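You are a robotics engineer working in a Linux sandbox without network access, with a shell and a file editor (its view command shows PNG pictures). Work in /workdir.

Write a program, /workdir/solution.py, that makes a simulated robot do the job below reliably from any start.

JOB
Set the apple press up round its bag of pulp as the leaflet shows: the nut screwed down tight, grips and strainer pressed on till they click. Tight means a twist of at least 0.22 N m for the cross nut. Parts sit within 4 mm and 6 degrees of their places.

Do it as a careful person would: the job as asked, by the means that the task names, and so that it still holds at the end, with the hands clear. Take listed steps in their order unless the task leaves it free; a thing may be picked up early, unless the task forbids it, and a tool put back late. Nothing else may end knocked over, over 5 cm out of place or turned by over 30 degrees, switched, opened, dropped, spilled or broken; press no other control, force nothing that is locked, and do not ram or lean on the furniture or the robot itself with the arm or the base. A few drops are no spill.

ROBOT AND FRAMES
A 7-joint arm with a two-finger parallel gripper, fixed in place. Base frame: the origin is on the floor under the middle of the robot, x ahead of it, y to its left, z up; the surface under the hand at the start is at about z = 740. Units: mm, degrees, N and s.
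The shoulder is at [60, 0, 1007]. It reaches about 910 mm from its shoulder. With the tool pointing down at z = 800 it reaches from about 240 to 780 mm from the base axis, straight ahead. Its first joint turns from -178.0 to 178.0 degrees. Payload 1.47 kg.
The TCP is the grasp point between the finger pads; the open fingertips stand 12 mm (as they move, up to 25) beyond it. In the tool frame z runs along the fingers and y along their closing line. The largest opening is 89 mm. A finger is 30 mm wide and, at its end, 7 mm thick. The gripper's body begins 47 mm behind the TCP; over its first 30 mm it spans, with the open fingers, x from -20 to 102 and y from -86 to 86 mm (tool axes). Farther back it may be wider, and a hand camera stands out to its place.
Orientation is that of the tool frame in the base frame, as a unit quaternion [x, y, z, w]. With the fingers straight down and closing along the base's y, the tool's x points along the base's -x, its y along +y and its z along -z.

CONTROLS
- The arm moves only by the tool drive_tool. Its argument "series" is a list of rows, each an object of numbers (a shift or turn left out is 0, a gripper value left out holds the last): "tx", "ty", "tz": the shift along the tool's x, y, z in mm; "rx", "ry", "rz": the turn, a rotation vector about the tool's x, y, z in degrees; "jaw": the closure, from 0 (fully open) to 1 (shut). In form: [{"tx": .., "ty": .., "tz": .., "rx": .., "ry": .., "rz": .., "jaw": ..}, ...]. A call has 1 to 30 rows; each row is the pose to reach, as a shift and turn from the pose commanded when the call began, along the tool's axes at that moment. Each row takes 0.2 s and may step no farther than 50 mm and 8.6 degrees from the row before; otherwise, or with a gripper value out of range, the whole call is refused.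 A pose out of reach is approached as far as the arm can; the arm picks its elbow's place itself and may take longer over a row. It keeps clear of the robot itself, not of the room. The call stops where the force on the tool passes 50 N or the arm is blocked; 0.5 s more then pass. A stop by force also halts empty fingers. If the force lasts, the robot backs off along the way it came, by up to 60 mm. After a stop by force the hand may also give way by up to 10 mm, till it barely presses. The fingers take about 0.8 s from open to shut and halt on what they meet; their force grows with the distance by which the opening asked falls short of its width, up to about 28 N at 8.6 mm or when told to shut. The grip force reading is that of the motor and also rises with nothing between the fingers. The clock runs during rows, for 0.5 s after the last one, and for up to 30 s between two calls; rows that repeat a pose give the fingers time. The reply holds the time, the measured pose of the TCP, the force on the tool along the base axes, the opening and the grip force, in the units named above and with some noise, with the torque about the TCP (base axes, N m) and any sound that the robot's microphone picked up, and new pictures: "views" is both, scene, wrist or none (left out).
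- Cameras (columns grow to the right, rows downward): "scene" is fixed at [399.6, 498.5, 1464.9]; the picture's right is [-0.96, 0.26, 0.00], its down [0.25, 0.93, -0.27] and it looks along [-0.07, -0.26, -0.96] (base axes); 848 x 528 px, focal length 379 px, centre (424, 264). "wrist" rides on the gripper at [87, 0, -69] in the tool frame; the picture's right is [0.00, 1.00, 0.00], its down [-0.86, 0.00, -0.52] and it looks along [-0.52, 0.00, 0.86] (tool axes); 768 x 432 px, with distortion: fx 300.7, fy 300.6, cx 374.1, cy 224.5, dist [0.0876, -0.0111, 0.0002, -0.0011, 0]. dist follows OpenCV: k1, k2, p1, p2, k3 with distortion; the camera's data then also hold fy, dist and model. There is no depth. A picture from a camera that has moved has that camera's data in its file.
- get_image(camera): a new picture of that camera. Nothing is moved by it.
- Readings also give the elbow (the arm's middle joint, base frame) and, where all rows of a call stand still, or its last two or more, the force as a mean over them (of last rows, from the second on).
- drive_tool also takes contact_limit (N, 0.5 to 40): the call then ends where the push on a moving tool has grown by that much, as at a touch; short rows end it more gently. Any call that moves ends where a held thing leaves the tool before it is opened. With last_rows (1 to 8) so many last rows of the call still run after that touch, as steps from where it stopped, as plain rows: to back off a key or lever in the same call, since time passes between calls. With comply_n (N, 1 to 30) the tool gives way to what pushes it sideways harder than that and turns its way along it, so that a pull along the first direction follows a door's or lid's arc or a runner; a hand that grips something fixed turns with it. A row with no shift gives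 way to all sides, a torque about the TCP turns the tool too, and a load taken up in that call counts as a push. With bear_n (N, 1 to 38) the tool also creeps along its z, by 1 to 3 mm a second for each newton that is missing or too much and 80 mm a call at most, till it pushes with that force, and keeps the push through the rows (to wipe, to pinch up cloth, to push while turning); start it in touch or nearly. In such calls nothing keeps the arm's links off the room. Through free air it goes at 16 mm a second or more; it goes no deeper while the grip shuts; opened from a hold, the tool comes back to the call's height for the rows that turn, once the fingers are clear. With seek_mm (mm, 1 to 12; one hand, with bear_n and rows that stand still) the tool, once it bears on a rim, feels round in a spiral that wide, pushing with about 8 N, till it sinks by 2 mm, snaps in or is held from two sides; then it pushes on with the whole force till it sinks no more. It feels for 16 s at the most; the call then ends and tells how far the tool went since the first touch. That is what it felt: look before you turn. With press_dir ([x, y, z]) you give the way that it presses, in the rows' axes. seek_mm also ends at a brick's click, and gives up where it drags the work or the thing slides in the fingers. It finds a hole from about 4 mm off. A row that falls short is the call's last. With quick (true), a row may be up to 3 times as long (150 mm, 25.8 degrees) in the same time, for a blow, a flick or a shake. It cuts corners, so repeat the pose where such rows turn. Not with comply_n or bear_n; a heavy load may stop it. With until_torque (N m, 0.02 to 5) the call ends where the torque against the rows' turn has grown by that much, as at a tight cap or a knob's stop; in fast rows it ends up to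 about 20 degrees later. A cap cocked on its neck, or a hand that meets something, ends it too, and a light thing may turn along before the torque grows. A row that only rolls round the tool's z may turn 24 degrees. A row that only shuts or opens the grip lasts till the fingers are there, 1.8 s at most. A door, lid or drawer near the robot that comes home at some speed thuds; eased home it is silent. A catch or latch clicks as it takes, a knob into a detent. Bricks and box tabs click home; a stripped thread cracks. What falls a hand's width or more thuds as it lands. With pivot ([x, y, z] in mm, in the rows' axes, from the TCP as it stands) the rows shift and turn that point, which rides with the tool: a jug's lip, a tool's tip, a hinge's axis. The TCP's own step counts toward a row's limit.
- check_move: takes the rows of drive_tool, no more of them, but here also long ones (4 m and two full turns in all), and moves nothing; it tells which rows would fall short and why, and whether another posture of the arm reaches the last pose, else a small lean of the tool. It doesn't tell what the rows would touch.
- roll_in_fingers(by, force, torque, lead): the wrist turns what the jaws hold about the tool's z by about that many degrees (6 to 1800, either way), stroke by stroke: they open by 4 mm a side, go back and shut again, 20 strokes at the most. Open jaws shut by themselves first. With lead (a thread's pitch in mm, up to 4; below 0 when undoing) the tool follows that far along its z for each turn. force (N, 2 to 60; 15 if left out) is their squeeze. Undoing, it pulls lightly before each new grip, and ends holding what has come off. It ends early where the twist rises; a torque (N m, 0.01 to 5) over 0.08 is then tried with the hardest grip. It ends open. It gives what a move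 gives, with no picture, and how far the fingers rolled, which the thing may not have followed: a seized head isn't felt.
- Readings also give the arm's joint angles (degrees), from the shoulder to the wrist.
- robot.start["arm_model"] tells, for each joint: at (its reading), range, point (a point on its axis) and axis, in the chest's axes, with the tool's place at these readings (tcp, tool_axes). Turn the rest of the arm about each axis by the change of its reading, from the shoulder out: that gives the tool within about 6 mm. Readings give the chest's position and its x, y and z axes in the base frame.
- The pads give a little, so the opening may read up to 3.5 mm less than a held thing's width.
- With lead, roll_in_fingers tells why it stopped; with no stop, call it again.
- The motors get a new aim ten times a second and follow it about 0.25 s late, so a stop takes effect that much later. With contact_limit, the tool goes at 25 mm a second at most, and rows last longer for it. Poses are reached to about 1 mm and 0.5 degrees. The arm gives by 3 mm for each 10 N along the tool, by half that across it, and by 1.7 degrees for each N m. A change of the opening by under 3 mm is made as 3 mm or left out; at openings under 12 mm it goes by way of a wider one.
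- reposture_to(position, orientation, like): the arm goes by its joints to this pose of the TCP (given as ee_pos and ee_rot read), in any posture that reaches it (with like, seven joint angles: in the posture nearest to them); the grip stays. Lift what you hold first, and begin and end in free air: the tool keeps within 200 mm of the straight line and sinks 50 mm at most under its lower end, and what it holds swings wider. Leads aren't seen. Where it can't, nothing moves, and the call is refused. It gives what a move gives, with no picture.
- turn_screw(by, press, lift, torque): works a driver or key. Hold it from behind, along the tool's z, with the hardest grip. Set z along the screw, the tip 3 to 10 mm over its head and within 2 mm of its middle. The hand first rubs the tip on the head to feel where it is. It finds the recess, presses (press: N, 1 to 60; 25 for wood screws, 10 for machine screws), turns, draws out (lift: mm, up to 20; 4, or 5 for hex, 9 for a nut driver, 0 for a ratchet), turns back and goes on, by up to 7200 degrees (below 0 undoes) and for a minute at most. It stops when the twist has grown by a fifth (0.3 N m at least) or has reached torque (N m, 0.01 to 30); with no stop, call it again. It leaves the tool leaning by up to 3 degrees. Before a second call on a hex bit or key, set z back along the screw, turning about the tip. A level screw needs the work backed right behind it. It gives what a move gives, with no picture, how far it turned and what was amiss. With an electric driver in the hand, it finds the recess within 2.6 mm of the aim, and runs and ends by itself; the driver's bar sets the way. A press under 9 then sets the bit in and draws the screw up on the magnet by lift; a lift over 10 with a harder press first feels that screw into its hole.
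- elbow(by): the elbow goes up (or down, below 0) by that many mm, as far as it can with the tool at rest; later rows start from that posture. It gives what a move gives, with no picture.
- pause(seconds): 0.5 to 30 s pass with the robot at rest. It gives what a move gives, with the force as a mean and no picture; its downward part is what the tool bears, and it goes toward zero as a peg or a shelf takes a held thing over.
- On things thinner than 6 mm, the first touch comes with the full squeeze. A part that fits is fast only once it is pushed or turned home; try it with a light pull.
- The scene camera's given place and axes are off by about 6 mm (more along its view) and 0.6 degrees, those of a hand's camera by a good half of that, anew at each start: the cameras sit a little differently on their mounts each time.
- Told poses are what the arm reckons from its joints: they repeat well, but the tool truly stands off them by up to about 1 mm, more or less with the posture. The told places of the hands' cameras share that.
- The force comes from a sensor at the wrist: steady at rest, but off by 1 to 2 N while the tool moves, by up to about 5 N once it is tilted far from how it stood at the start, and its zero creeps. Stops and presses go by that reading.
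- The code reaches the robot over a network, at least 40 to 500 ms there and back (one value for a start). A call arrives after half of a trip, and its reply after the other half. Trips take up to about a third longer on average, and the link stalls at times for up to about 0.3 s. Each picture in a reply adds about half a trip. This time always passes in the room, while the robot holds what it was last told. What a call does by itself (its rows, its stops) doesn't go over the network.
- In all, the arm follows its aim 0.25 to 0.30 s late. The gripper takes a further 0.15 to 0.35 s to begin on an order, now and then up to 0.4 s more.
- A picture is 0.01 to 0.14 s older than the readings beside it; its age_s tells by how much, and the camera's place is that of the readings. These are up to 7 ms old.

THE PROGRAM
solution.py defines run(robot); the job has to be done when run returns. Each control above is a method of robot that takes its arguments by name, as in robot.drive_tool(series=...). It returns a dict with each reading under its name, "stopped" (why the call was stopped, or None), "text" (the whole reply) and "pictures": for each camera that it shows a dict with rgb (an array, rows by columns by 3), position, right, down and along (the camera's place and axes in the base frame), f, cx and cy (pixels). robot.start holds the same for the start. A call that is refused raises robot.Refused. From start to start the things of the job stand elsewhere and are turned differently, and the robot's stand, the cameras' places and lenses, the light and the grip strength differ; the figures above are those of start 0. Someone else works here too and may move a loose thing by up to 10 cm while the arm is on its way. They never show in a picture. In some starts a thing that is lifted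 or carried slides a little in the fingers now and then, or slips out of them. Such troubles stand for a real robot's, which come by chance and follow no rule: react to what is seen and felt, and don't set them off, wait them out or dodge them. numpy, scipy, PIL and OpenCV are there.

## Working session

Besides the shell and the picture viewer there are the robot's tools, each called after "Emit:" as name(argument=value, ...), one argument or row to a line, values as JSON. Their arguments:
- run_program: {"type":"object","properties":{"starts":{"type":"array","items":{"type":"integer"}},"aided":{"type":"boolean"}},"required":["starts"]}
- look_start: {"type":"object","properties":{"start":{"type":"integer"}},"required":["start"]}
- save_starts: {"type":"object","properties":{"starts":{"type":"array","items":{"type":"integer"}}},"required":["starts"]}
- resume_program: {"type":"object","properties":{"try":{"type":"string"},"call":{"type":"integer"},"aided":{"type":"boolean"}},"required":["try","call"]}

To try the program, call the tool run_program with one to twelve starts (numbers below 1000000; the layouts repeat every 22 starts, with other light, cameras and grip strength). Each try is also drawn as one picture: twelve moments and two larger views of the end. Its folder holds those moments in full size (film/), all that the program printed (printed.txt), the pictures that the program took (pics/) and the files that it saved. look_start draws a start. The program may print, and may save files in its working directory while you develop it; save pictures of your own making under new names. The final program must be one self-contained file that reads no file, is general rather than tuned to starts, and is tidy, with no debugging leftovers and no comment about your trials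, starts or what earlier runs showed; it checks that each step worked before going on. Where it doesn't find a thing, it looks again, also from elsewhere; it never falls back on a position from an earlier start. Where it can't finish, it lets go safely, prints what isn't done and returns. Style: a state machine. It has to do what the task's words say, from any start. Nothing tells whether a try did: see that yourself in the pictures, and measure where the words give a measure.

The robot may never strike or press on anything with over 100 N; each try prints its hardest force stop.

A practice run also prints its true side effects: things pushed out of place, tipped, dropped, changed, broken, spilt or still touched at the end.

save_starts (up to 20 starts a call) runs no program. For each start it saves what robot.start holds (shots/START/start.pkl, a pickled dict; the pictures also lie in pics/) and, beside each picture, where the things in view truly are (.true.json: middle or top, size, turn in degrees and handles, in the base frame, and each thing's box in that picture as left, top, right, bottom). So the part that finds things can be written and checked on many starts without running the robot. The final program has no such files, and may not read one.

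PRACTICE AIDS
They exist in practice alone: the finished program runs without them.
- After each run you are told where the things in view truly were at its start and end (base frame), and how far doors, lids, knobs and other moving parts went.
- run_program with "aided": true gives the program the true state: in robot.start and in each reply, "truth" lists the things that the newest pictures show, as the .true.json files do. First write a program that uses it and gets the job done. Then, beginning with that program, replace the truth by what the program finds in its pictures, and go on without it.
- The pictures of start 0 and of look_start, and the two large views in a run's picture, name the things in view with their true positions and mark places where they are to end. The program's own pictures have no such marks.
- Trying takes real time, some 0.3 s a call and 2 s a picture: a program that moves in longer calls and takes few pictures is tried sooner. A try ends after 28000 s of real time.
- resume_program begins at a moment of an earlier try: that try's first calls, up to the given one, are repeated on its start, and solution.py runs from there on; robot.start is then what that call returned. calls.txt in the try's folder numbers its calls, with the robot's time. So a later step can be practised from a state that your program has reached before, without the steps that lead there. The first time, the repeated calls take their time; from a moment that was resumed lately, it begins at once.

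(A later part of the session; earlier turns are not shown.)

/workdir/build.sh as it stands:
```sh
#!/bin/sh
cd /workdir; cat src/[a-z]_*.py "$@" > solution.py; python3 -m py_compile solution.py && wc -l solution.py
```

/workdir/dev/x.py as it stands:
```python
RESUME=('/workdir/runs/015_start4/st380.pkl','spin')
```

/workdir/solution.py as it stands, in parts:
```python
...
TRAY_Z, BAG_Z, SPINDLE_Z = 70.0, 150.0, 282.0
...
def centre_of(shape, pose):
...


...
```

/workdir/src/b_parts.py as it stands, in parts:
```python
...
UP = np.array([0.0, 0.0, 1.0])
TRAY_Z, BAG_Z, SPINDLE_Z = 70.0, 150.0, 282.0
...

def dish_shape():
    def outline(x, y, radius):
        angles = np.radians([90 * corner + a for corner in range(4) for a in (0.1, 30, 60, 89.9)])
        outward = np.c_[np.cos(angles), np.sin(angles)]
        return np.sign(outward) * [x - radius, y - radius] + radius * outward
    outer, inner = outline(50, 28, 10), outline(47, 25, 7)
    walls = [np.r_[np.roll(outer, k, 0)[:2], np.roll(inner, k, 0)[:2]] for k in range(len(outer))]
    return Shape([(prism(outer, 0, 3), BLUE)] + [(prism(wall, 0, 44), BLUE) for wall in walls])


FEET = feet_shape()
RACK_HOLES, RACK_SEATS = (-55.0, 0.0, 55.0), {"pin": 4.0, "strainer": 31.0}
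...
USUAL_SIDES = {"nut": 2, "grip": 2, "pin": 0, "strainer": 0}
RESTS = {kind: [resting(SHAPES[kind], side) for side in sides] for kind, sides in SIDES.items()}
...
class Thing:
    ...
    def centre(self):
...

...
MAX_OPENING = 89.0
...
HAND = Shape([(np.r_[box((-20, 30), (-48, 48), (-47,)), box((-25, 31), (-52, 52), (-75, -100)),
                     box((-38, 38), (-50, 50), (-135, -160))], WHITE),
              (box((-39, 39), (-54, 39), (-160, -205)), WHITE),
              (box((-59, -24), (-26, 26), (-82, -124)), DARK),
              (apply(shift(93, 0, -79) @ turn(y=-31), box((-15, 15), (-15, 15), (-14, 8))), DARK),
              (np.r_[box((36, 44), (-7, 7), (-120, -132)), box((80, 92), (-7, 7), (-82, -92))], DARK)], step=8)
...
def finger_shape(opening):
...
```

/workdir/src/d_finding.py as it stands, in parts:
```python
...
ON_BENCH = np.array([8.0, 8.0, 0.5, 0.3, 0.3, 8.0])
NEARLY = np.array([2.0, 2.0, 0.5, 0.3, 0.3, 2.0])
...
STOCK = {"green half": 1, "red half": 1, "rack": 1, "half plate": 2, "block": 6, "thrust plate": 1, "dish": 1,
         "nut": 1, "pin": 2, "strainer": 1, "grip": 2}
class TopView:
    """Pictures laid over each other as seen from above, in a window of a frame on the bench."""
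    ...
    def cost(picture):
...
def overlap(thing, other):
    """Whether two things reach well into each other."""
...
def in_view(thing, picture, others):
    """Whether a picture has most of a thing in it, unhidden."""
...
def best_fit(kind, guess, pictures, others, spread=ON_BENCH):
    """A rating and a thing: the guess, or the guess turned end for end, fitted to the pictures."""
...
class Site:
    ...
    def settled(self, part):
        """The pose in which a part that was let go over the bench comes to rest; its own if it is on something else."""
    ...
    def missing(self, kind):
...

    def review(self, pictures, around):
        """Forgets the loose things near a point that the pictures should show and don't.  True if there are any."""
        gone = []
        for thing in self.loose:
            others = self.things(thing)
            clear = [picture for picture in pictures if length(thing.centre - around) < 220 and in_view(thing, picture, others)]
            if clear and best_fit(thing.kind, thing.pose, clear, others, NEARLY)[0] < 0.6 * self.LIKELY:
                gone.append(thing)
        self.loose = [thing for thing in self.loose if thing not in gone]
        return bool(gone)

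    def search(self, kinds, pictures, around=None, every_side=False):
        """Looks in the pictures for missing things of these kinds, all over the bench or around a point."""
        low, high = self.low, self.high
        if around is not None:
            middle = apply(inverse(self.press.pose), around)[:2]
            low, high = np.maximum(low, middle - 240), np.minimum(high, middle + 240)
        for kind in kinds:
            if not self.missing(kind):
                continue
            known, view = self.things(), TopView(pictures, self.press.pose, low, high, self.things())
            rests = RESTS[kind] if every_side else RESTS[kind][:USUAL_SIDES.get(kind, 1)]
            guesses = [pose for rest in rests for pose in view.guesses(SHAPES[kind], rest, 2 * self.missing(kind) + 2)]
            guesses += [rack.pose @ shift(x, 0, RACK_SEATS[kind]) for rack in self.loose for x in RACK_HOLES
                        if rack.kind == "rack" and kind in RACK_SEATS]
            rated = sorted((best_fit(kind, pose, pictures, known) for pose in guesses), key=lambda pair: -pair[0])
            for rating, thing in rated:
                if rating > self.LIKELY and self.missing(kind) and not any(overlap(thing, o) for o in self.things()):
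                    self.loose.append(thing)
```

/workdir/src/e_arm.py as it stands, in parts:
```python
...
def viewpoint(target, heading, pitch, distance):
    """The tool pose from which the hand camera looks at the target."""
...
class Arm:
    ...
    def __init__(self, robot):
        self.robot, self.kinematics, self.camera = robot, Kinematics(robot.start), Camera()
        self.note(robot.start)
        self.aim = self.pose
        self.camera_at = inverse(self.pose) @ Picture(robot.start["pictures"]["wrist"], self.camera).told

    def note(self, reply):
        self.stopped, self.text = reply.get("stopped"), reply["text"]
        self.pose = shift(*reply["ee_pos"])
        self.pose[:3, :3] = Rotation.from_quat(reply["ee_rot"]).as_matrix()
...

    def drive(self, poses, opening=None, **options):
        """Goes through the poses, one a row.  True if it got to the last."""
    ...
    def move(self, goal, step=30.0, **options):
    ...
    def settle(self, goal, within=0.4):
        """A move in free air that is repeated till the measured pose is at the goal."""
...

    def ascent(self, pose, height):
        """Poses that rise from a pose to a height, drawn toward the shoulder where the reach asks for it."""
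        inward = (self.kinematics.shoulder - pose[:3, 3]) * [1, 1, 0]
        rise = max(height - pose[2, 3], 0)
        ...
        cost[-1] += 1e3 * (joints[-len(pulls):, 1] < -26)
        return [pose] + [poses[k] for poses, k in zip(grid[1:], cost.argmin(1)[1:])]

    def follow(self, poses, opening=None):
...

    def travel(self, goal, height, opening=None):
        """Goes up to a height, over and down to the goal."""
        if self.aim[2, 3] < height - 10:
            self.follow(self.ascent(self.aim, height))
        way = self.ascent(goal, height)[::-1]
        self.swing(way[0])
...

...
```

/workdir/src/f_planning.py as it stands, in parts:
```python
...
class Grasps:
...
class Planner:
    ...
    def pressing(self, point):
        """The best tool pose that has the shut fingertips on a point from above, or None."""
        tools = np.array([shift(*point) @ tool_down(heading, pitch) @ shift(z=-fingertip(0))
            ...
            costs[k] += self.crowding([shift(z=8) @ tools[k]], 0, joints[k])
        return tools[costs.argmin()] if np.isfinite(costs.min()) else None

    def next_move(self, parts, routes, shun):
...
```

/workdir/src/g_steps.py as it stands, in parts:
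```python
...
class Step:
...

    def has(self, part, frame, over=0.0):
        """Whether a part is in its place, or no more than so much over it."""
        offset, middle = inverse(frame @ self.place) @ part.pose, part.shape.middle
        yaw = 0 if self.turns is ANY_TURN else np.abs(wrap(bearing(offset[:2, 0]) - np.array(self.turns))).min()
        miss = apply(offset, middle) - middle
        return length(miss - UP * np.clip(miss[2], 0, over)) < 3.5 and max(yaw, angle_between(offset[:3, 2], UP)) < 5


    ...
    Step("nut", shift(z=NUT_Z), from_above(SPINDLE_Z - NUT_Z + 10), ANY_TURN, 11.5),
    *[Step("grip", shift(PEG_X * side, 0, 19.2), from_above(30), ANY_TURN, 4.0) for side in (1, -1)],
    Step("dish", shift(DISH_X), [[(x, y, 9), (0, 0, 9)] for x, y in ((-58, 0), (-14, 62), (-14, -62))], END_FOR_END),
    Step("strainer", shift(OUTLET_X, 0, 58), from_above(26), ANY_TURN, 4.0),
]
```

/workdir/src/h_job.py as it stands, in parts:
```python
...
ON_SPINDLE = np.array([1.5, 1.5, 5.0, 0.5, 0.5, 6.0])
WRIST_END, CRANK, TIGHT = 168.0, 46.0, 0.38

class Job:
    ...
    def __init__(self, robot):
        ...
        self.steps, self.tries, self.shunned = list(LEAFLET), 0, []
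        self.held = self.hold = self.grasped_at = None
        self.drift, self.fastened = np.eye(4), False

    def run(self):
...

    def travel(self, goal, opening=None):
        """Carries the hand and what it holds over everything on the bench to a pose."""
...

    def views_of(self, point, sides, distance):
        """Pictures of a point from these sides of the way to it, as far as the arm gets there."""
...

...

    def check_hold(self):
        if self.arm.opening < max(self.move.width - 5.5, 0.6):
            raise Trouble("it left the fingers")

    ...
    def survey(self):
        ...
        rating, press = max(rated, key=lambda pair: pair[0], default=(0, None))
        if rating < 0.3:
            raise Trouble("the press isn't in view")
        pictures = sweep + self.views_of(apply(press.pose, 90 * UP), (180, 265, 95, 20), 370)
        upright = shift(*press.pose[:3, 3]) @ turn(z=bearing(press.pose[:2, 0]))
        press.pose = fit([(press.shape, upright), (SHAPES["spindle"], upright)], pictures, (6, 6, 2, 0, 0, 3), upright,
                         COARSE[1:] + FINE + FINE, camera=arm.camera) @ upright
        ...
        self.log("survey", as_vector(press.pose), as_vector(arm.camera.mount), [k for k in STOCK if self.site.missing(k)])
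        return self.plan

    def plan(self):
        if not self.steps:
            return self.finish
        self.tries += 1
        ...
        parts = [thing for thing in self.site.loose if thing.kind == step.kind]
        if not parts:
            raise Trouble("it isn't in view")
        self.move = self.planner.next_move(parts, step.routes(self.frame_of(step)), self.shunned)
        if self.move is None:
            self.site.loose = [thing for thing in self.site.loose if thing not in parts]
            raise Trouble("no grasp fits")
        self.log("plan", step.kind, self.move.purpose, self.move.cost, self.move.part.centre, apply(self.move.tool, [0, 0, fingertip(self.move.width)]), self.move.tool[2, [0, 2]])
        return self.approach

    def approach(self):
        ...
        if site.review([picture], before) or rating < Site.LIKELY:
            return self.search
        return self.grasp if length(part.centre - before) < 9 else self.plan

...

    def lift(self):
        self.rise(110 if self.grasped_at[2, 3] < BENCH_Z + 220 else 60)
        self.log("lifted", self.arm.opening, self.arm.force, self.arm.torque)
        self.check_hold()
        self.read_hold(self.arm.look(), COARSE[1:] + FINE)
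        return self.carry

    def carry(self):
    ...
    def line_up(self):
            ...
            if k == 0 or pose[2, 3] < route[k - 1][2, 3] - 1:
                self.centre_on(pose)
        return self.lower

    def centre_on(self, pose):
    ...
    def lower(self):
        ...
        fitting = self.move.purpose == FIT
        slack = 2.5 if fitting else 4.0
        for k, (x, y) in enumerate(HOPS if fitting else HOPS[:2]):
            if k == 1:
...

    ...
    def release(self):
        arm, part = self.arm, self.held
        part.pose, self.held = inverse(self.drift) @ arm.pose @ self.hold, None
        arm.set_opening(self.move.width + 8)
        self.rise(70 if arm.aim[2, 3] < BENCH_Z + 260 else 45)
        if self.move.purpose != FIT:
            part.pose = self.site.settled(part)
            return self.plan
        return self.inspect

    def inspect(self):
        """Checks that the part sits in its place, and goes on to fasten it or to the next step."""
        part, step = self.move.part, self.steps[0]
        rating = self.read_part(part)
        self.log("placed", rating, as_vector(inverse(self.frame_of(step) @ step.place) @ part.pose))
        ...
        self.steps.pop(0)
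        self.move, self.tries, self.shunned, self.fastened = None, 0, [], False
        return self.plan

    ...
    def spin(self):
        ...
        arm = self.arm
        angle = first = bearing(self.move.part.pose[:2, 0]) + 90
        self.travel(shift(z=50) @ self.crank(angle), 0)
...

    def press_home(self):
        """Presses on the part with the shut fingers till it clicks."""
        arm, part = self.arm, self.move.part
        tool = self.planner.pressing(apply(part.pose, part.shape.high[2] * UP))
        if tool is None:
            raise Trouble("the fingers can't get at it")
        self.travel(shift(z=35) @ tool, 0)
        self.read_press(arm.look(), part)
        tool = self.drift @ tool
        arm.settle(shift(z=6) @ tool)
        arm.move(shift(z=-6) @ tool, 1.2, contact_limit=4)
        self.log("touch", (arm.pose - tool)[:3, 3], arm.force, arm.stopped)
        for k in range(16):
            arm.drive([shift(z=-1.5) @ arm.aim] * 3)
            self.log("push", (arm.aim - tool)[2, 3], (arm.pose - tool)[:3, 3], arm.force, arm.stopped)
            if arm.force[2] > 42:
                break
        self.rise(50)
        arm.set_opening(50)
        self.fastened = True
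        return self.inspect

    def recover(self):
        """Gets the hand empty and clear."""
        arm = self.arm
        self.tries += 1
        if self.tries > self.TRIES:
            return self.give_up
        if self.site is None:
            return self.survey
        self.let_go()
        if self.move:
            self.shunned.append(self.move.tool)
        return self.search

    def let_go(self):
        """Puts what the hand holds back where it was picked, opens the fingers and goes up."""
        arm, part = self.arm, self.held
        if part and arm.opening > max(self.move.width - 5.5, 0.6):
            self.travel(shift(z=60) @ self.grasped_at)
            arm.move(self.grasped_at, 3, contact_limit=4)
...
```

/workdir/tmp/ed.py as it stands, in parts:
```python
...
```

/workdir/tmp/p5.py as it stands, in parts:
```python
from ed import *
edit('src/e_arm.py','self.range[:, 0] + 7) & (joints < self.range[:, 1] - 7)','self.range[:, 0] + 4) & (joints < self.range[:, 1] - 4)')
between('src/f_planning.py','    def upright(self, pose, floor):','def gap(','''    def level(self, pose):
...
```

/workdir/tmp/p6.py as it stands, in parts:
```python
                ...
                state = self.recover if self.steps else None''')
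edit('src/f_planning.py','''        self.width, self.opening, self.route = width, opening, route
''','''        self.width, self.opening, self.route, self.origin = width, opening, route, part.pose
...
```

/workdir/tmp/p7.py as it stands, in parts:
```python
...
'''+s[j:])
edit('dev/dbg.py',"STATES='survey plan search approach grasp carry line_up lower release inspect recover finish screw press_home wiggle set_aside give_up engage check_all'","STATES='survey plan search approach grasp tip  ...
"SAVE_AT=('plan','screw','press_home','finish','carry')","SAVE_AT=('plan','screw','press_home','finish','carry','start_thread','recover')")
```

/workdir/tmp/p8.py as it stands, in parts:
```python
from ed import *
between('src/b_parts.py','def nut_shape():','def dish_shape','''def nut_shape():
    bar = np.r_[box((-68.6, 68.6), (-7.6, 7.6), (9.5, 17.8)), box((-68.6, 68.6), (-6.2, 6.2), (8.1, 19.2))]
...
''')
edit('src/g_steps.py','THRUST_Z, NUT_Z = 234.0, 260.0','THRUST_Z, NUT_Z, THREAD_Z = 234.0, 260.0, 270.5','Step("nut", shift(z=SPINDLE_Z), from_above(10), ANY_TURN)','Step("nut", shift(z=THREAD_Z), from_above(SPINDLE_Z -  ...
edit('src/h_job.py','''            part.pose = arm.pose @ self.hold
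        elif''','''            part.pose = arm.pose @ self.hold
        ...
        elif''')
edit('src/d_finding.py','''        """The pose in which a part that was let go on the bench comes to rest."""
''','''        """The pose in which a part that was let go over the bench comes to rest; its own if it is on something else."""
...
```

View /workdir/tmp/a.png

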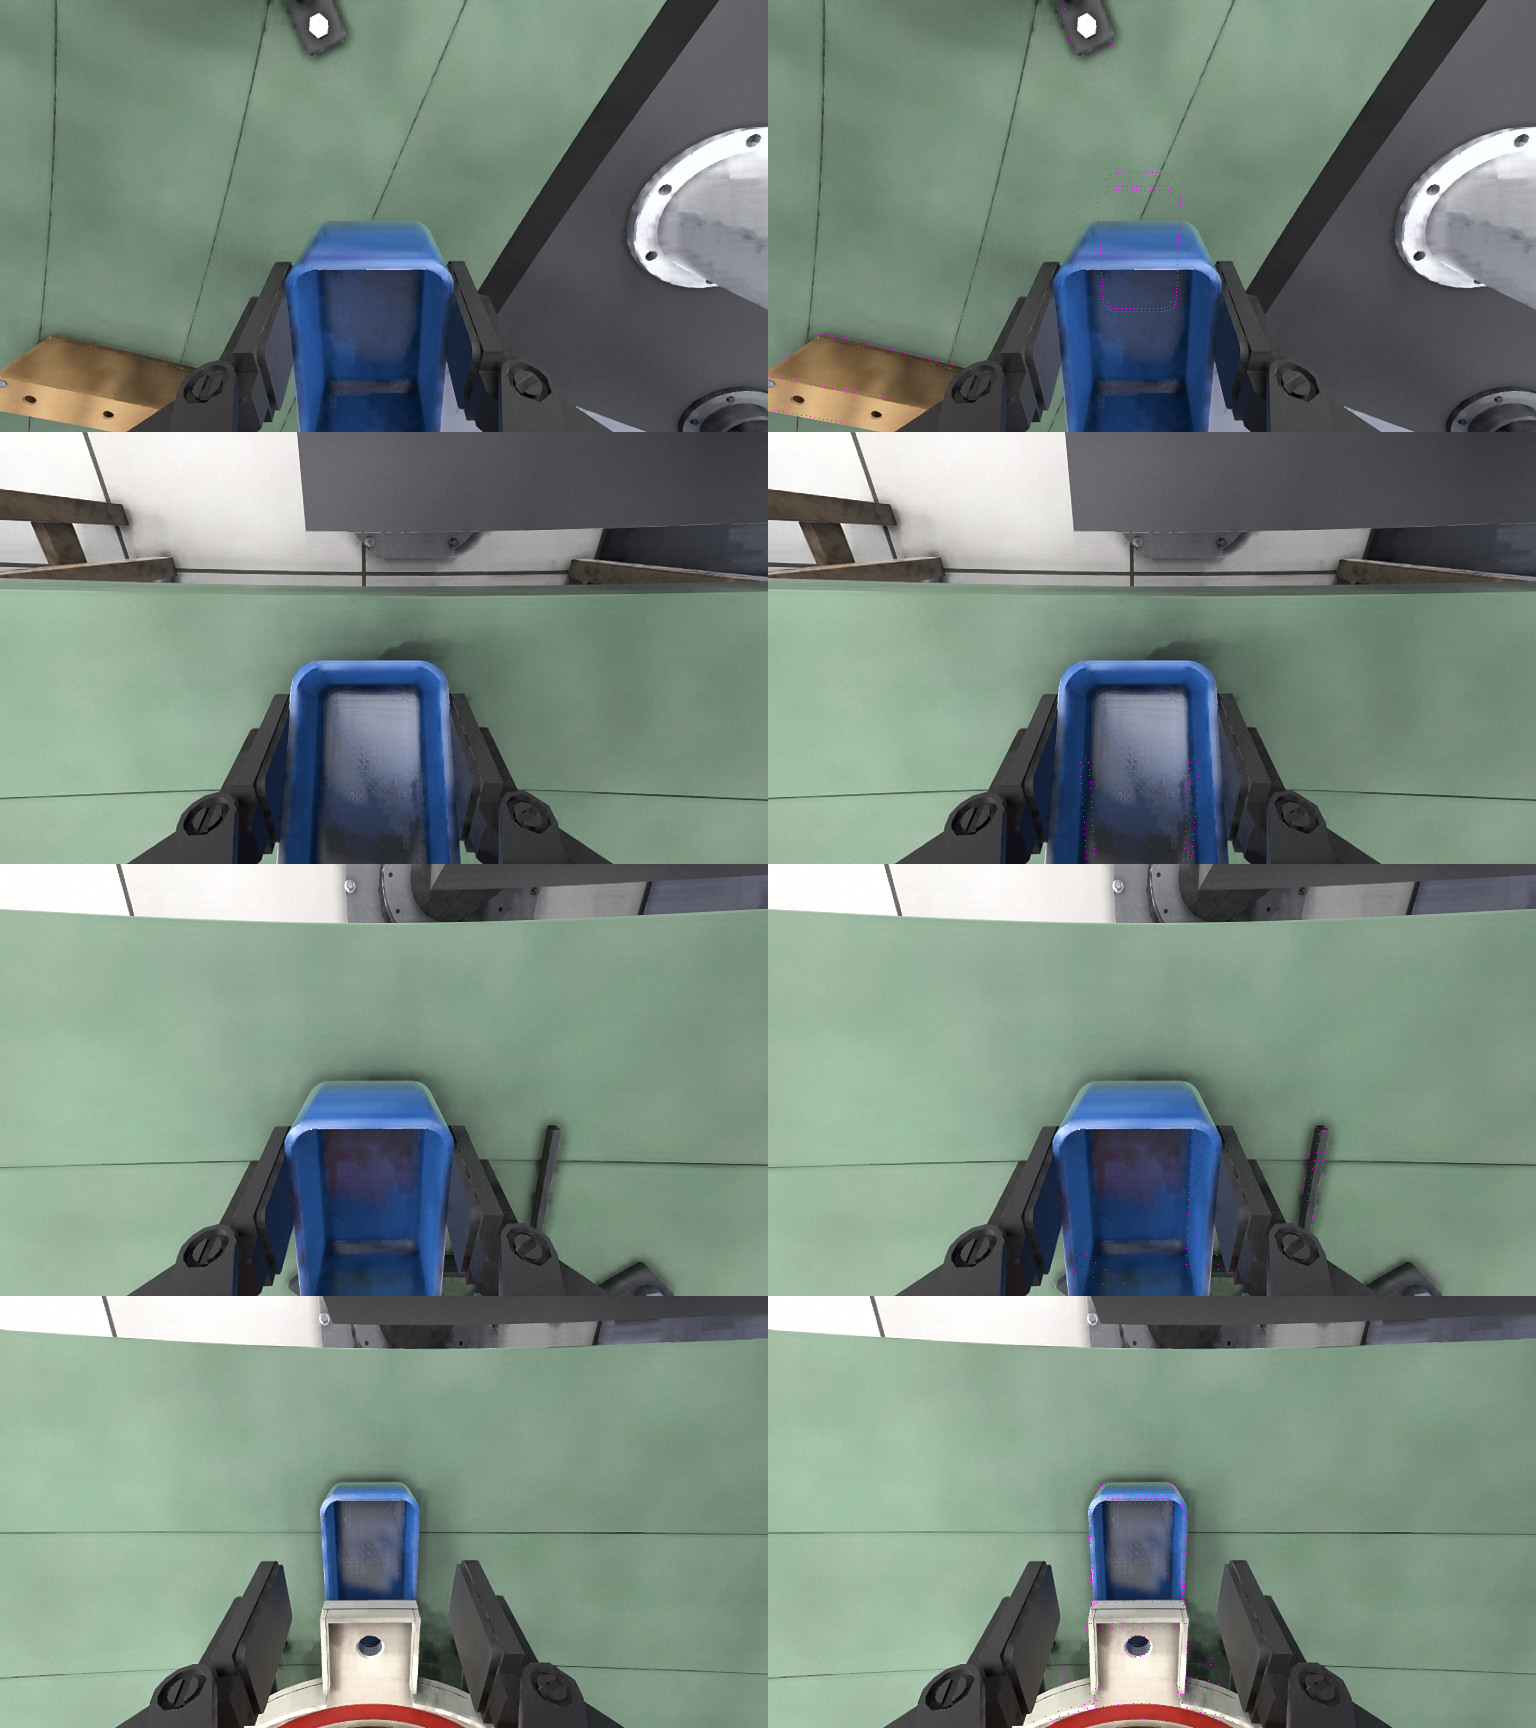

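```bash
cd /workdir/tmp; cat > t2.py <<'E'
from base import *
d=look('017_start4',576);K=Kinematics(load(4));site=d['site']
a=Arm.__new__(Arm);a.kinematics=K
goal=d['tool']
t=time.time();w=a.ascent(goal,740+282+65+70);print(time.time()-t)
J,ok=K.solve(w)
for p,j,o in zip(w,J,ok): print(p[:3,3],j,o, gap((SHAPES['dish'],p@d['hold']),site.press))
print(K.range)
print(K.solve([shift(z=z)@goal for z in range(0,400,40)]))
E
python3 t2.py
```

```text
0.03553509712219238
[ 236.45 -102.42  799.99] [-26.76 -30.26   0.   174.38  -5.97  43.65 157.52] True 6.7012095
[ 271.04 -122.51  844.62] [-26.95 -28.56   0.   164.16  -5.25  52.13 156.23] True -1.1494141
[ 288.33 -132.56  889.24] [-26.94 -29.65   0.   156.62  -4.75  60.72 155.34] True 16.0
[ 305.63 -142.6   933.87] [-26.98 -28.87   0.   148.31  -4.47  68.23 154.63] True 16.0
[ 305.63 -142.6   978.49] [-26.82 -31.1    0.   142.42  -4.25  76.34 154.14] True 16.0
[ 305.63 -142.6  1023.12] [-26.69 -31.9    0.   135.66  -4.13  83.88 153.71] True 16.0
[ 305.63 -142.6  1067.75] [-26.56 -31.5    0.   128.1   -4.09  91.03 153.31] True 16.0
[ 305.63 -142.6  1112.37] [-26.45 -30.04   0.   119.69  -4.12  97.97 152.93] True 16.0
[ 288.33 -132.56 1157.  ] [-26.05 -31.19   0.   112.87  -4.19 105.95 152.75] True 16.0
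[ 322.92 -152.65 1157.  ] [-26.56 -23.96   0.   107.6   -4.22 103.97 152.37] True 16.0
[[-175.  175.]
 [-116.  118.]
 [-175.  175.]
 [  -3.  181.]
 [-175.  175.]
 [ -95.  178.]
 [-175.  175.]]
(array([[-26.76, -30.26,   0.  , 174.38,  -5.97,  43.65, 157.52],
       [-26.27, -39.21,   0.  , 171.45,  -4.92,  55.52, 156.47],
       [-25.96, -44.98,   0.  , 167.2 ,  -4.41,  65.52, 155.82],
       [-25.74, -48.25,   0.  , 162.  ,  -4.14,  73.99, 155.35],
       [-25.57, -49.67,   0.  , 156.08,  -4.  ,  81.32, 154.98],
       [-25.42, -49.74,   0.  , 149.58,  -3.94,  87.88, 154.67],
       [-25.29, -48.79,   0.  , 142.58,  -3.93,  93.92, 154.38],
       [-25.16, -47.04,   0.  , 135.09,  -3.96,  99.66, 154.11],
       [-25.04, -44.6 ,   0.  , 127.07,  -4.03, 105.23, 153.85],
       [-24.9 , -41.54,   0.  , 118.45,  -4.14, 110.79, 153.57]]), array([ True, False, False, False, False, False, False, False, False, False]))
```

```bash
cd /workdir/tmp; cat nd.py | head -50; cat > t2.py <<'E'
from base import *
ims=[]
for n in (567,598,604,608,636,649):
    d=look('017_start4',n);site=d['site'];pic=d['pic'];dish=[t for t in site.things() if getattr(t,'kind','')=='dish'][0]
    pose=d['tool']@d['hold'] if d['held'] is dish else d['drift']@dish.pose
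    others=[(sh,d['drift']@T) for sh,T in site.things(dish)]
    p=refine(dish.shape,pose,[pic],LOOSE,WIDE+FINE,others)
    print(n,support(dish.shape,p,[pic],others),as_vector(inverse(pose)@p))
    c=pic.project(apply(p,[0,0,30])).astype(int);im=draw(pic,[(dish.shape,p)],2)
    y,x=np.clip(c[1]*2-250,0,432*2-500),np.clip(c[0]*2-250,0,768*2-500)
    ims.append(im[y:y+500,x:x+500])
save(np.vstack([np.hstack(ims[:3]),np.hstack(ims[3:])]))
E
python3 t2.py
```

```text
from base import *
def mk(d):
    w,z0,z1,c,L=d['w'],d['z0'],d['z1'],d['c'],d['L']
    bar=np.r_[box((-L,L),(-w,w),(z0+c,z1-c)),box((-L,L),(-w+c,w-c),(z0,z1))]
    S=[(lathe((15,0),(15,d['h'])),DARK),(bar,DARK)]+[(lathe((d['r'],z1-1),(d['r'],d['t']-d['tz']),(d['rt'],d['t']),centre=(x,0)),STEEL) for x in(-d['px'],d['px'])]
    return Shape(S,[ring(d['b'],d['h']),ring(d['b'],0,normal=-UP)],step=2)
d=dict(w=7.,z0=7.,z1=19.,c=1.2,L=68.,h=24.,r=5.,t=40.,tz=2.,rt=4.,px=58.,b=6.3)
groups=[]
r='012_start4'
def nut(x): return [t for t in x['site'].loose if t.kind=='nut'][0]
B=np.array([3,3,.3,.1,.1,2]);
x=[look(r,n) for n in(358,362,366,370,374)];groups.append([[k['pic'] for k in x],nut(x[-1]).pose,B])
x=look(r,347);groups.append([[x['pic']],nut(x).pose,np.array([3,3,.3,2,2,2])])
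for n in(380,384):
    x=look(r,n);groups.append([[x['pic']],x['tool']@inverse(x['move'].tool),np.array([.7,.7,.4,.4,.4,.4])])
def score(S,refit):
    tot=[]
    for g in groups:
        if refit: g[1]=refine(S,g[1],g[0],g[2],WIDE[1:]+FINE)
        tot.append(support(S,g[1],g[0]))
    return np.array(tot)
print(score(SHAPES['nut'],1));W=np.array([3,1,1,1])
for it in range(6):
    print(score(mk(d),1),{k:round(v,2) for k,v in d.items()})
    for k in d:
        st=(0.6,0.6,0.3,0.3,0.15,0.15)[it]*(0.5 if k in('w','r','rt','b','c') else 1)
        c=[(score(mk({**d,k:d[k]+e}),0)@W,e) for e in(-2*st,-st,0,st,2*st) if d[k]+e>0.2 and not(k=='rt' and d[k]+e>d['r']-.2)];d[k]+=max(c)[1]
S=mk(d);print(score(S,1),d)
ims=[]
for g,i in((0,-1),(1,0),(2,0),(0,2)):
    p=groups[g][0][i];c=np.clip(p.project(centre_of(S,groups[g][1])),[110,130],[768-110,432-130]).astype(int)*3
    ims.append(draw(p,[(S,groups[g][1])],3)[c[1]-390:c[1]+390,c[0]-(150 if g%2==0 and i<2 else 330):c[0]+(150 if g%2==0 and i<2 else 330)])
save(np.hstack(ims))
567 0.8041020963029158 [ 0.83  0.86 -0.42  0.29 -2.23 -0.35]
598 0.8175171066027679 [ 1.07 -0.51 -0.65  0.3  -1.46  0.45]
604 0.6432950093239577 [-1.39 -1.44 -0.41 -1.08  0.38  0.66]
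608 0.7012816440952557 [-0.45 -0.31  0.23  0.07  0.42  0.82]
636 0.8183854528541336 [-0.52  0.59 -1.04  0.28 -0.91  0.24]
649 0.8920030883809644 [-1.21  0.19 -1.3   0.4   1.03  0.14]
```

View /workdir/tmp/a.png

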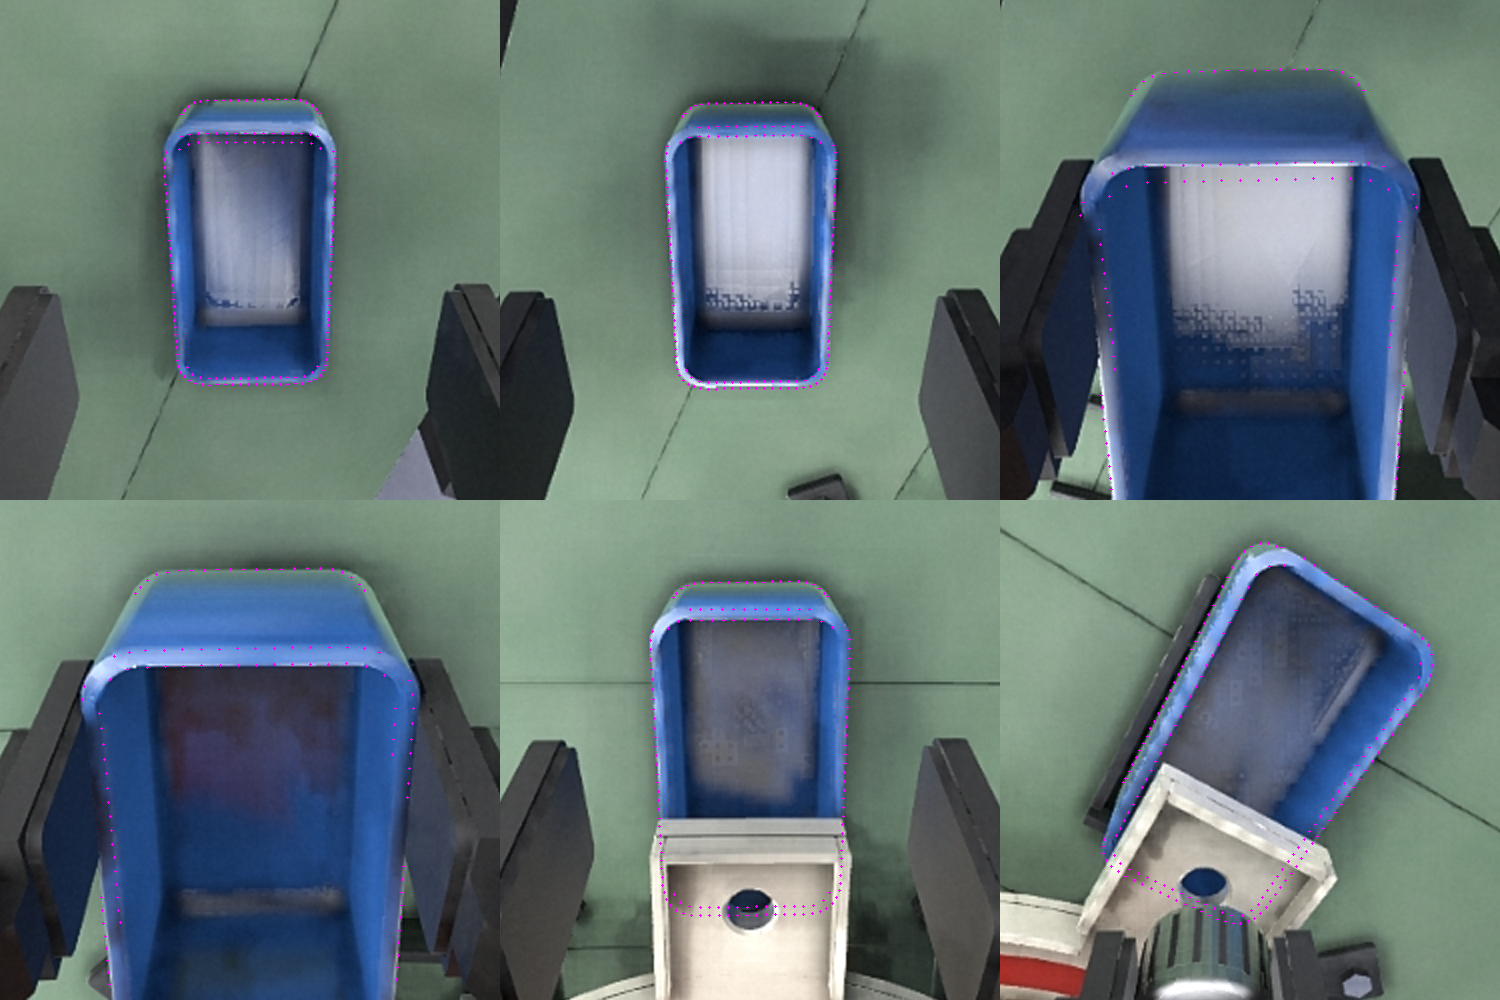

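```bash
cd /workdir/tmp; cat > t2.py <<'E'
from base import *
def mk(d):
    def outline(inset,z):
        angles = np.radians([90 * corner + a for corner in range(4) for a in (0.1, 30, 60, 89.9)])
        outward = np.c_[np.cos(angles), np.sin(angles)]
        return level(np.sign(outward) * [d['L'] - d['R'], d['W'] - d['R']] + (d['R']-inset) * outward,z)
    t,H,c,ci,b=d['t'],d['H'],d['c'],d['ci'],d['b']
    rings=np.stack([outline(*p) for p in ((b,0),(0,b),(0,H-c),(c,H),(t-ci,H),(t,H-ci),(t,0))],1)
    return Shape([(np.r_[outline(2,0),outline(2,3)],BLUE)]+[(np.r_[a,b],BLUE) for a,b in zip(rings,np.roll(rings,1,0))])
d=dict(L=50.,W=28.,R=10.,t=3.,H=44.,c=1.,ci=.8,b=1.)
groups=[];B=np.array([3,3,.2,.1,.1,2])
def get(n):
    x=look('017_start4',n);dish=[t for t in x['site'].things() if getattr(t,'kind','')=='dish'][0];return x,dish
def flat(T): return shift(*T[:2,3],740)@turn(z=bearing(T[:2,0]))
x=[get(n) for n in(586,590,594,598)];groups.append([[k['pic'] for k,_ in x],flat(x[-1][1].pose),B,[]])
x=[get(n) for n in(636,649,665,669)];groups.append([[k['pic'] for k,_ in x],flat(x[-1][1].pose),B,x[0][0]['site'].assembly[:4]])
x=get(567);groups.append([[x[0]['pic']],flat(x[1].pose),B,[]])
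for n in(572,604,608):
    x=get(n)[0];groups.append([[x['pic']],x['tool']@inverse(x['move'].tool),np.array([.7,.7,.4,.4,.4,.4]),[]])
def score(S,refit):
    tot=[]
    for g in groups:
        if refit: g[1]=refine(S,g[1],g[0],g[2],WIDE+FINE,g[3])
        tot.append(support(S,g[1],g[0],g[3]))
    return np.array(tot)
W=np.array([3,3,1,1,1,1])
for it in range(5):
    print(score(mk(d),1),{k:round(v,2) for k,v in d.items()})
    for k in d:
        st=(0.5,0.4,0.3,0.2,0.15)[it]*(0.5 if k in('c','ci','t','W') else 1)
        c=[(score(mk({**d,k:d[k]+e}),0)@W,e) for e in(-2*st,-st,0,st,2*st) if d[k]+e>0.3 and {**d,k:d[k]+e}['t']>{**d,k:d[k]+e}['c']+{**d,k:d[k]+e}['ci']+.1 and {**d,k:d[k]+e}['b']<2.7];d[k]+=max(c)[1]
S=mk(d);print(score(S,1),d,len(S.planes))
for g,n in zip(groups[3:],(572,604,608)):
    x=get(n)[0];print(as_vector(inverse(x['tool']@inverse(x['move'].tool))@g[1]))
E
OMP_NUM_THREADS=1 python3 t2.py
```

```text
[0.86 0.87 0.87 0.52 0.33 0.44] {'L': 50.0, 'W': 28.0, 'R': 10.0, 't': 3.0, 'H': 44.0, 'c': 1.0, 'ci': 0.8, 'b': 1.0}
[0.88 0.9  0.91 0.75 0.44 0.7 ] {'L': 50.0, 'W': 28.0, 'R': 9.5, 't': 2.75, 'H': 44.0, 'c': 1.0, 'ci': 0.8, 'b': 2.0}
[0.88 0.9  0.92 0.81 0.66 0.86] {'L': 50.0, 'W': 28.0, 'R': 9.5, 't': 2.75, 'H': 44.0, 'c': 1.0, 'ci': 1.2, 'b': 2.0}
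[0.88 0.9  0.91 0.81 0.67 0.86] {'L': 50.0, 'W': 28.0, 'R': 9.5, 't': 2.75, 'H': 44.0, 'c': 1.0, 'ci': 1.2, 'b': 2.0}
[0.88 0.9  0.92 0.81 0.66 0.86] {'L': 50.0, 'W': 28.0, 'R': 9.5, 't': 2.75, 'H': 44.0, 'c': 1.1, 'ci': 1.2, 'b': 2.0}
[0.88 0.91 0.92 0.81 0.66 0.86] {'L': 50.0, 'W': 28.0, 'R': 9.5, 't': 2.75, 'H': 44.0, 'c': 1.1, 'ci': 1.2000000000000002, 'b': 2.0} 162
[ 0.18  0.69 -0.3  -0.14  0.58 -0.14]
[-2.18 -0.3  -0.4   0.05 -0.52  0.01]
[-2.17 -0.28 -0.21  0.12 -0.48  0.04]
```

```bash
cd /workdir; cat > tmp/e1.py <<'E'
from ed import *
between('src/b_parts.py','def dish_shape','FEET = ','''def dish_shape():
    angles = np.radians([90 * corner + a for corner in range(4) for a in (0.1, 30, 60, 89.9)])
    outward = np.c_[np.cos(angles), np.sin(angles)]
    profile = ((7.5, 0), (9.5, 2), (9.5, 42.9), (8.4, 44), (7.9, 44), (6.7, 42.8), (6.7, 3))
    ribs = np.stack([level(np.sign(outward) * [40.5, 18.5] + radius * outward, z) for radius, z in profile], 1)
    walls = [np.r_[one, other] for one, other in zip(ribs, np.roll(ribs, 1, 0))]
    return Shape([(corners, BLUE) for corners in (prism(ribs[:, 0, :2], 0, 3), *walls)])


''')
edit('src/e_arm.py','''        self.note(robot.start)
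''','''        self.heard = ""
        self.note(robot.start)
''','''        self.stopped, self.text = reply.get("stopped"), reply["text"]
''','''        self.stopped = reply.get("stopped")
        self.heard += str(reply.get("heard", ""))
''','''    def ascent(self, pose, height):
        """Poses that rise from a pose to a height, drawn toward the shoulder where the reach asks for it."""
''','''    def ascent(self, pose, height, is_clear):
        """Poses that rise from a pose to a height, drawn in or out where the reach asks for it and the way is clear."""
''','''        return [pose] + [poses[k] for poses, k in zip(grid[1:], cost.argmin(1)[1:])]
''','''        way = [pose]
        for poses, order in zip(grid[1:], np.argsort(cost[1:])):
            way.append(next(poses[k] for k in order if pulls[k] == 0
                            or all(is_clear(blend(way[-1], poses[k], share)) for share in (1, 0.7, 0.4))))
        return way
''','''    def travel(self, goal, height, opening=None):''','''    def travel(self, goal, height, is_clear, opening=None):''',
'''            self.follow(self.ascent(self.aim, height))
        way = self.ascent(goal, height)[::-1]''','''            self.follow(self.ascent(self.aim, height, is_clear))
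        way = self.ascent(goal, height, is_clear)[::-1]''')
edit('src/g_steps.py','from_above(30), ANY_TURN, 4.0)','from_above(30), ANY_TURN, 1.3)','from_above(26), ANY_TURN, 4.0)','from_above(26), ANY_TURN, 1.0)')
between('src/d_finding.py','    def review(self',None,'''    def review(self, pictures, around):
        """Forgets the loose things near a point that the pictures should show and don't.  True if there are any."""
        gone = []
        for thing in self.loose:
            others = self.things(thing)
            clear = [picture for picture in pictures if length(thing.centre - around) < 220 and in_view(thing, picture, others)]
            if clear and best_fit(thing.kind, thing.pose, clear, others, NEARLY)[0] < 0.6 * self.LIKELY:
                gone.append(thing)
        self.loose = [thing for thing in self.loose if thing not in gone]
        return bool(gone)

    def search(self, kinds, pictures, around=None, every_side=False):
        """Looks in the pictures for missing things of these kinds, all over the bench or around a point."""
        low, high = self.low, self.high
        if around is not None:
            middle = apply(inverse(self.press.pose), around)[:2]
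            low, high = np.maximum(low, middle - 240), np.minimum(high, middle + 240)
        for kind in kinds:
            if not self.missing(kind) or (high - low).min() < 30:
                continue
            view = TopView(pictures, self.press.pose, low, high, self.things())
            rests = RESTS[kind] if every_side else RESTS[kind][:USUAL_SIDES.get(kind, 1)]
            guesses = [pose for rest in rests for pose in view.guesses(SHAPES[kind], rest, 2 * self.missing(kind) + 2)]
            guesses += [rack.pose @ shift(x, 0, RACK_SEATS[kind]) for rack in self.loose for x in RACK_HOLES
                        if rack.kind == "rack" and kind in RACK_SEATS]
            self.adopt(kind, guesses, pictures, ON_BENCH)

    def adopt(self, kind, guesses, pictures, spread):
        """Takes those guesses of missing things that the pictures bear out best."""
        known = self.things()
        rated = sorted((best_fit(kind, pose, pictures, known, spread) for pose in guesses), key=lambda pair: -pair[0])
        for rating, thing in rated:
            if rating > self.LIKELY and self.missing(kind) and not any(overlap(thing, other) for other in self.things()):
                self.loose.append(thing)
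''')
J='src/h_job.py'
edit(J,'''        self.held = self.hold = self.grasped_at = None
        self.drift, self.fastened = np.eye(4), False
''','''        self.held = self.hold = self.grasped_at = self.placed = self.lost_at = None
        self.drift, self.trail, self.fastened = np.eye(4), [], False
''')
between(J,'    def travel(self','    def views_of','''    def is_clear(self, tool):
        """Whether the hand and what it holds have room at a tool pose."""
        moving = [(finger_shape(self.arm.opening), tool), (HAND, tool)] + ([(self.held.shape, tool @ self.hold)] if self.held else [])
        standing = self.site.things(self.held) + self.site.bounds if self.site else []
        return all(gap(one, other) > 10 for one in moving for other in standing)

    def travel(self, goal, opening=None):
        """Carries the hand and what it holds over everything on the bench to a pose."""
        points = [finger_shape(0).corners, HAND.corners]
        if self.held:
            points.append(apply(self.hold, self.held.shape.corners))
        hang = max(-(np.vstack(points) @ pose[2, :3]).min() for pose in (self.arm.aim, goal))
        tops = [apply(pose, shape.corners)[:, 2].max() for shape, pose in self.site.fitted] if self.site else []
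        self.arm.travel(goal, max([BENCH_Z + SPINDLE_Z, *tops]) + 60 + hang, self.is_clear, opening)

''')
edit(J,'''        if not parts:
            raise Trouble("it isn't in view")
''','''        if not parts:
            raise Trouble("it isn't in view")
        self.placed = next((part for part in parts if step.has(part, self.frame_of(step), step.proud)), None)
        if self.placed:
            self.travel(self.planner.view_of(self.placed), MAX_OPENING)
            return self.inspect
''','''            return self.search
        return self.grasp if''','''            self.lost_at = before
            return self.search
        return self.grasp if''',
'''    def lift(self):
        self.rise(''','''    def lift(self):
        self.fastened, self.arm.heard = False, ""
        if not self.arm.move(shift(z=8) @ self.arm.aim, 4, contact_limit=15):
            self.check_hold()
            self.held = None
            raise Trouble("it is stuck")
        self.rise(''',
'''                self.centre_on(pose)
        return self.lower''','''                self.centre_on(pose)
            self.trail.append(arm.aim)
        return self.lower''',
'''        part.pose, self.held = inverse(self.drift) @ arm.pose @ self.hold, None
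        arm.set_opening(self.move.width + 8)''','''        part.pose, self.held, self.trail = inverse(self.drift) @ arm.pose @ self.hold, None, []
        arm.set_opening(self.move.width + 8)''',
'''            return self.plan
        return self.inspect

    def inspect(self):''','''            return self.plan
        self.placed, self.fastened = part, "snap" in arm.heard
        return self.inspect

    def inspect(self):''',
'''        part, step = self.move.part, self.steps[0]
        rating = self.read_part(part)''','''        part, step = self.placed, self.steps[0]
        rating = self.read_part(part)''',
'''        if rating < 0.3:
            self.site.loose.remove(part)
        if rating < 0.3 or not step.has(part, self.frame_of(step), step.proud * (not self.fastened)):
            raise Trouble("it isn't seen in its place")
''','''        if rating < 0.4 or not step.has(part, self.frame_of(step), step.proud * (not self.fastened)):
            self.site.loose.remove(part)
            self.move, self.lost_at = None, part.centre
            raise Trouble("it isn't seen in its place")
''',
'bearing(self.move.part.pose[:2, 0]) + 90','bearing(self.placed.pose[:2, 0]) + 90')
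between(J,'    def press_home(self',None,'''    def press_home(self):
        """Presses on the part with the shut fingers, harder step by step, till it clicks."""
        arm, part = self.arm, self.placed
        tool = self.planner.pressing(apply(part.pose, part.shape.high[2] * UP))
        self.travel(shift(z=35) @ tool, 0)
        self.read_press(arm.look(), part)
        tool = self.drift @ tool
        arm.settle(shift(z=6) @ tool)
        idle, arm.heard = arm.force, ""
        if arm.move(shift(z=-5) @ tool, 1.2, contact_limit=4) or arm.pose[2, 3] - tool[2, 3] > 4:
            raise Trouble("the fingers didn't come down on it")
        self.log("touch", (arm.pose - tool)[:3, 3], arm.force)
        while "snap" not in arm.heard and arm.force[2] - idle[2] < FIRMEST:
            sideways = 0.2 * (arm.force - idle)[:2]
            if not arm.drive([shift(*sideways, -2) @ arm.aim] * 2) or length((arm.pose - tool)[:3, 3]) > 7:
                raise Trouble("the fingers slid off it")
        self.log("pushed", (arm.aim - tool)[:3, 3], (arm.pose - tool)[:3, 3], arm.force, arm.heard)
        self.rise(70)
        arm.set_opening(50)
        self.fastened = True
        return self.inspect

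    def recover(self):
        """Gets the hand empty and clear."""
        self.tries += 1
        if self.tries > self.TRIES:
            return self.give_up
        if self.site is None:
            return self.survey
        if self.move:
            self.lost_at = self.arm.pose[:3, 3]
            self.shunned.append(self.move.tool)
        self.let_go()
        return self.search

    def let_go(self):
        """Puts what the hand holds back where it was picked, opens the fingers and goes up."""
        arm, part, trail = self.arm, self.held, self.trail
        self.trail = []
        arm.rest(1.0)
        if part and self.has_hold():
            arm.follow(trail[::-1])
            self.travel(shift(z=60) @ self.grasped_at)
            arm.move(self.grasped_at, 3, contact_limit=4)
            part.pose = arm.pose @ self.hold
            part.pose, self.lost_at = self.site.settled(part), part.centre
        elif part:
            self.site.loose.remove(part)
        self.held = None
        if self.move and not self.placed:
            arm.set_opening(max(arm.opening + 8, self.move.width + 8))
        self.rise(50)

    def search(self):
        """Looks for what is missing: near where the trouble was, in its place, and then all over the bench."""
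        site, step, around = self.site, self.steps[0], self.lost_at
        self.move = self.placed = self.lost_at = None
        self.drift = np.eye(4)
        if around is not None:
            around = np.r_[around[:2], site.bench_z + 150 * (length((around - site.press.centre)[:2]) < 110)]
            pictures = self.views_of(around, (180, 110, 250), 330)
            site.review(pictures, around)
            if site.missing(step.kind) and length((around - site.press.centre)[:2]) < 250:
                site.adopt(step.kind, step.seats(self.frame_of(step)), pictures, LOOSE)
            site.search(STOCK, pictures, around)
            site.search([step.kind], pictures, around, every_side=True)
        if site.missing(step.kind):
            pictures = self.sweep(15 * (self.tries % 3) * (-1) ** self.tries)
            site.search(STOCK, pictures)
            site.search([step.kind], pictures, every_side=True)
        self.log("searched", [(k, site.missing(k)) for k in STOCK if site.missing(k)])
        return self.plan

    def give_up(self):
        try:
            self.let_go()
        except (Trouble, self.robot.Refused) as trouble:
            print(f"The hand couldn't be cleared: {trouble}")
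        print("Not done:", ", ".join(step.kind for step in self.steps))

    def finish(self):
        self.arm.follow(self.arm.ascent(self.arm.aim, BENCH_Z + 440, self.is_clear), MAX_OPENING)
        print("The press is set up.")


def run(robot):
    Job(robot).run()
''')
edit(J,'''    def check_hold(self):
        if self.arm.opening < max(self.move.width - 5.5, 0.6):
''','''    def has_hold(self):
        return self.arm.opening > max(self.move.width - 5.5, 0.6)

    def check_hold(self):
        if not self.has_hold():
''','WRIST_END, CRANK, TIGHT = 168.0, 46.0, 0.38','WRIST_END, CRANK, TIGHT, FIRMEST = 168.0, 46.0, 0.38, 44.0',
'''        self.move, self.tries, self.shunned, self.fastened = None, 0, [], False
''','''        self.move, self.placed, self.tries, self.shunned, self.fastened = None, None, 0, [], False
''','''        slack = 2.5 if fitting else 4.0
''','''        slack = 2.5 if fitting and step.kind != "dish" else 4.0
''')
edit('src/g_steps.py','''    def has(self''','''    def seats(self, frame):
        """The poses that a part may have in its place, or nearly in it."""
        turns = range(0, 180, 10) if self.kind == "nut" else (0,)
        return [frame @ shift(z=z) @ self.place @ turn(z=angle) for z in (0, 5, 11) for angle in turns]

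    def has(self''')
edit('src/f_planning.py','''        """The best tool pose that has the shut fingertips on a point from above, or None."""''','''        """The best tool pose that has the shut fingertips on a point from above."""''',
'''        return tools[costs.argmin()] if np.isfinite(costs.min()) else None
''','''        if np.isinf(costs.min()):
            raise Trouble("the fingers can't get at it")
        return tools[costs.argmin()]

    def view_of(self, part):
        """A tool pose over the press from which the hand camera sees a part there."""
        way = bearing(part.centre - self.kinematics.shoulder)
        views = np.array([viewpoint(part.centre, way + side, 25, max(BENCH_Z + 480 - part.centre[2], 200))
                          for side in range(90, 271, 30)])
        return views[self.postures(views)[1].argmin()]
''')
edit('dev/dbg.py',"KNOWN={","KNOWN={'the tool went since the first touch',")
E
cd tmp; python3 e1.py; cd ..; echo "" > dev/x.py; ./build.sh dev/dbg.py dev/x.py; cd tmp; OMP_NUM_THREADS=1 timeout 500 python3 tp.py 14 18 4 9 2>&1 | tail -30
```

```text
1914 solution.py
== 4 |gr s1 f3|gr s4 f3|di f3|st f3
== 9 |gr f3|gr s3 f3|di f6|st f3
```

```bash
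cd /workdir; cat > tmp/e1.py <<'E'
from ed import *
J='src/h_job.py'
edit(J,'self.placed = self.lost_at = None\n        self.drift, self.trail','self.placed = self.last_seen = None\n        self.drift, self.trail',
'            self.lost_at = before\n','            self.last_seen = move.origin\n',
'''            self.site.loose.remove(part)
            self.move, self.lost_at = None, part.centre
''','''            self.site.loose.remove(part)
''',
'''        if self.move:
            self.lost_at = self.arm.pose[:3, 3]
            self.shunned.append(self.move.tool)
        self.let_go()
''','''        if self.move:
            self.shunned.append(self.move.tool)
        self.let_go()
        if self.placed or self.move:
            self.last_seen = (self.placed or self.move.part).pose
''','''            part.pose, self.lost_at = self.site.settled(part), part.centre
        elif part:
''','''            part.pose = self.site.settled(part)
        elif part:
            part.pose = arm.pose @ self.hold
''','''        site, step, around = self.site, self.steps[0], self.lost_at
        self.move = self.placed = self.lost_at = None
        self.drift = np.eye(4)
        if around is not None:
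            around = np.r_[around[:2], site.bench_z + 150 * (length((around - site.press.centre)[:2]) < 110)]
''','''        site, step, last = self.site, self.steps[0], self.last_seen
        self.move = self.placed = self.last_seen = None
        self.drift = np.eye(4)
        if last is not None:
            around = centre_of(SHAPES[step.kind], last)
            from_press = length((around - site.press.pose[:3, 3])[:2])
            around[2] = site.bench_z + (BAG_Z if from_press < 110 else 20)
''','''            if site.missing(step.kind) and length((around - site.press.centre)[:2]) < 250:
                site.adopt(step.kind, step.seats(self.frame_of(step)), pictures, LOOSE)
''','''            if site.missing(step.kind) and from_press < 250:
                site.adopt(step.kind, [last, *step.seats(self.frame_of(step))], pictures, LOOSE)
''','''not step.has(part, self.frame_of(step), step.proud * (not self.fastened)):''','''not step.has(part, self.frame_of(step), self.fastened):''',
'''if step.has(part, self.frame_of(step), step.proud)), None)''','''if step.has(part, self.frame_of(step), self.fastened)), None)''')
edit('src/g_steps.py','''    def has(self, part, frame, over=0.0):
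        """Whether a part is in its place, or no more than so much over it."""
''','''    def has(self, part, frame, fastened):
        """Whether a part is in its place.  One that is fastened there can only be off by the error of the measure."""
        over, within = (0.0, 5.0) if fastened else (self.proud, 3.5)
''','over)) < 3.5 and','over)) < within and')
E
cd tmp; python3 e1.py; cd ..; ./build.sh dev/dbg.py dev/x.py; python3 -m pyflakes solution.py 2>&1 | head
```

```text
1918 solution.py
python3.13: No module named pyflakes
```

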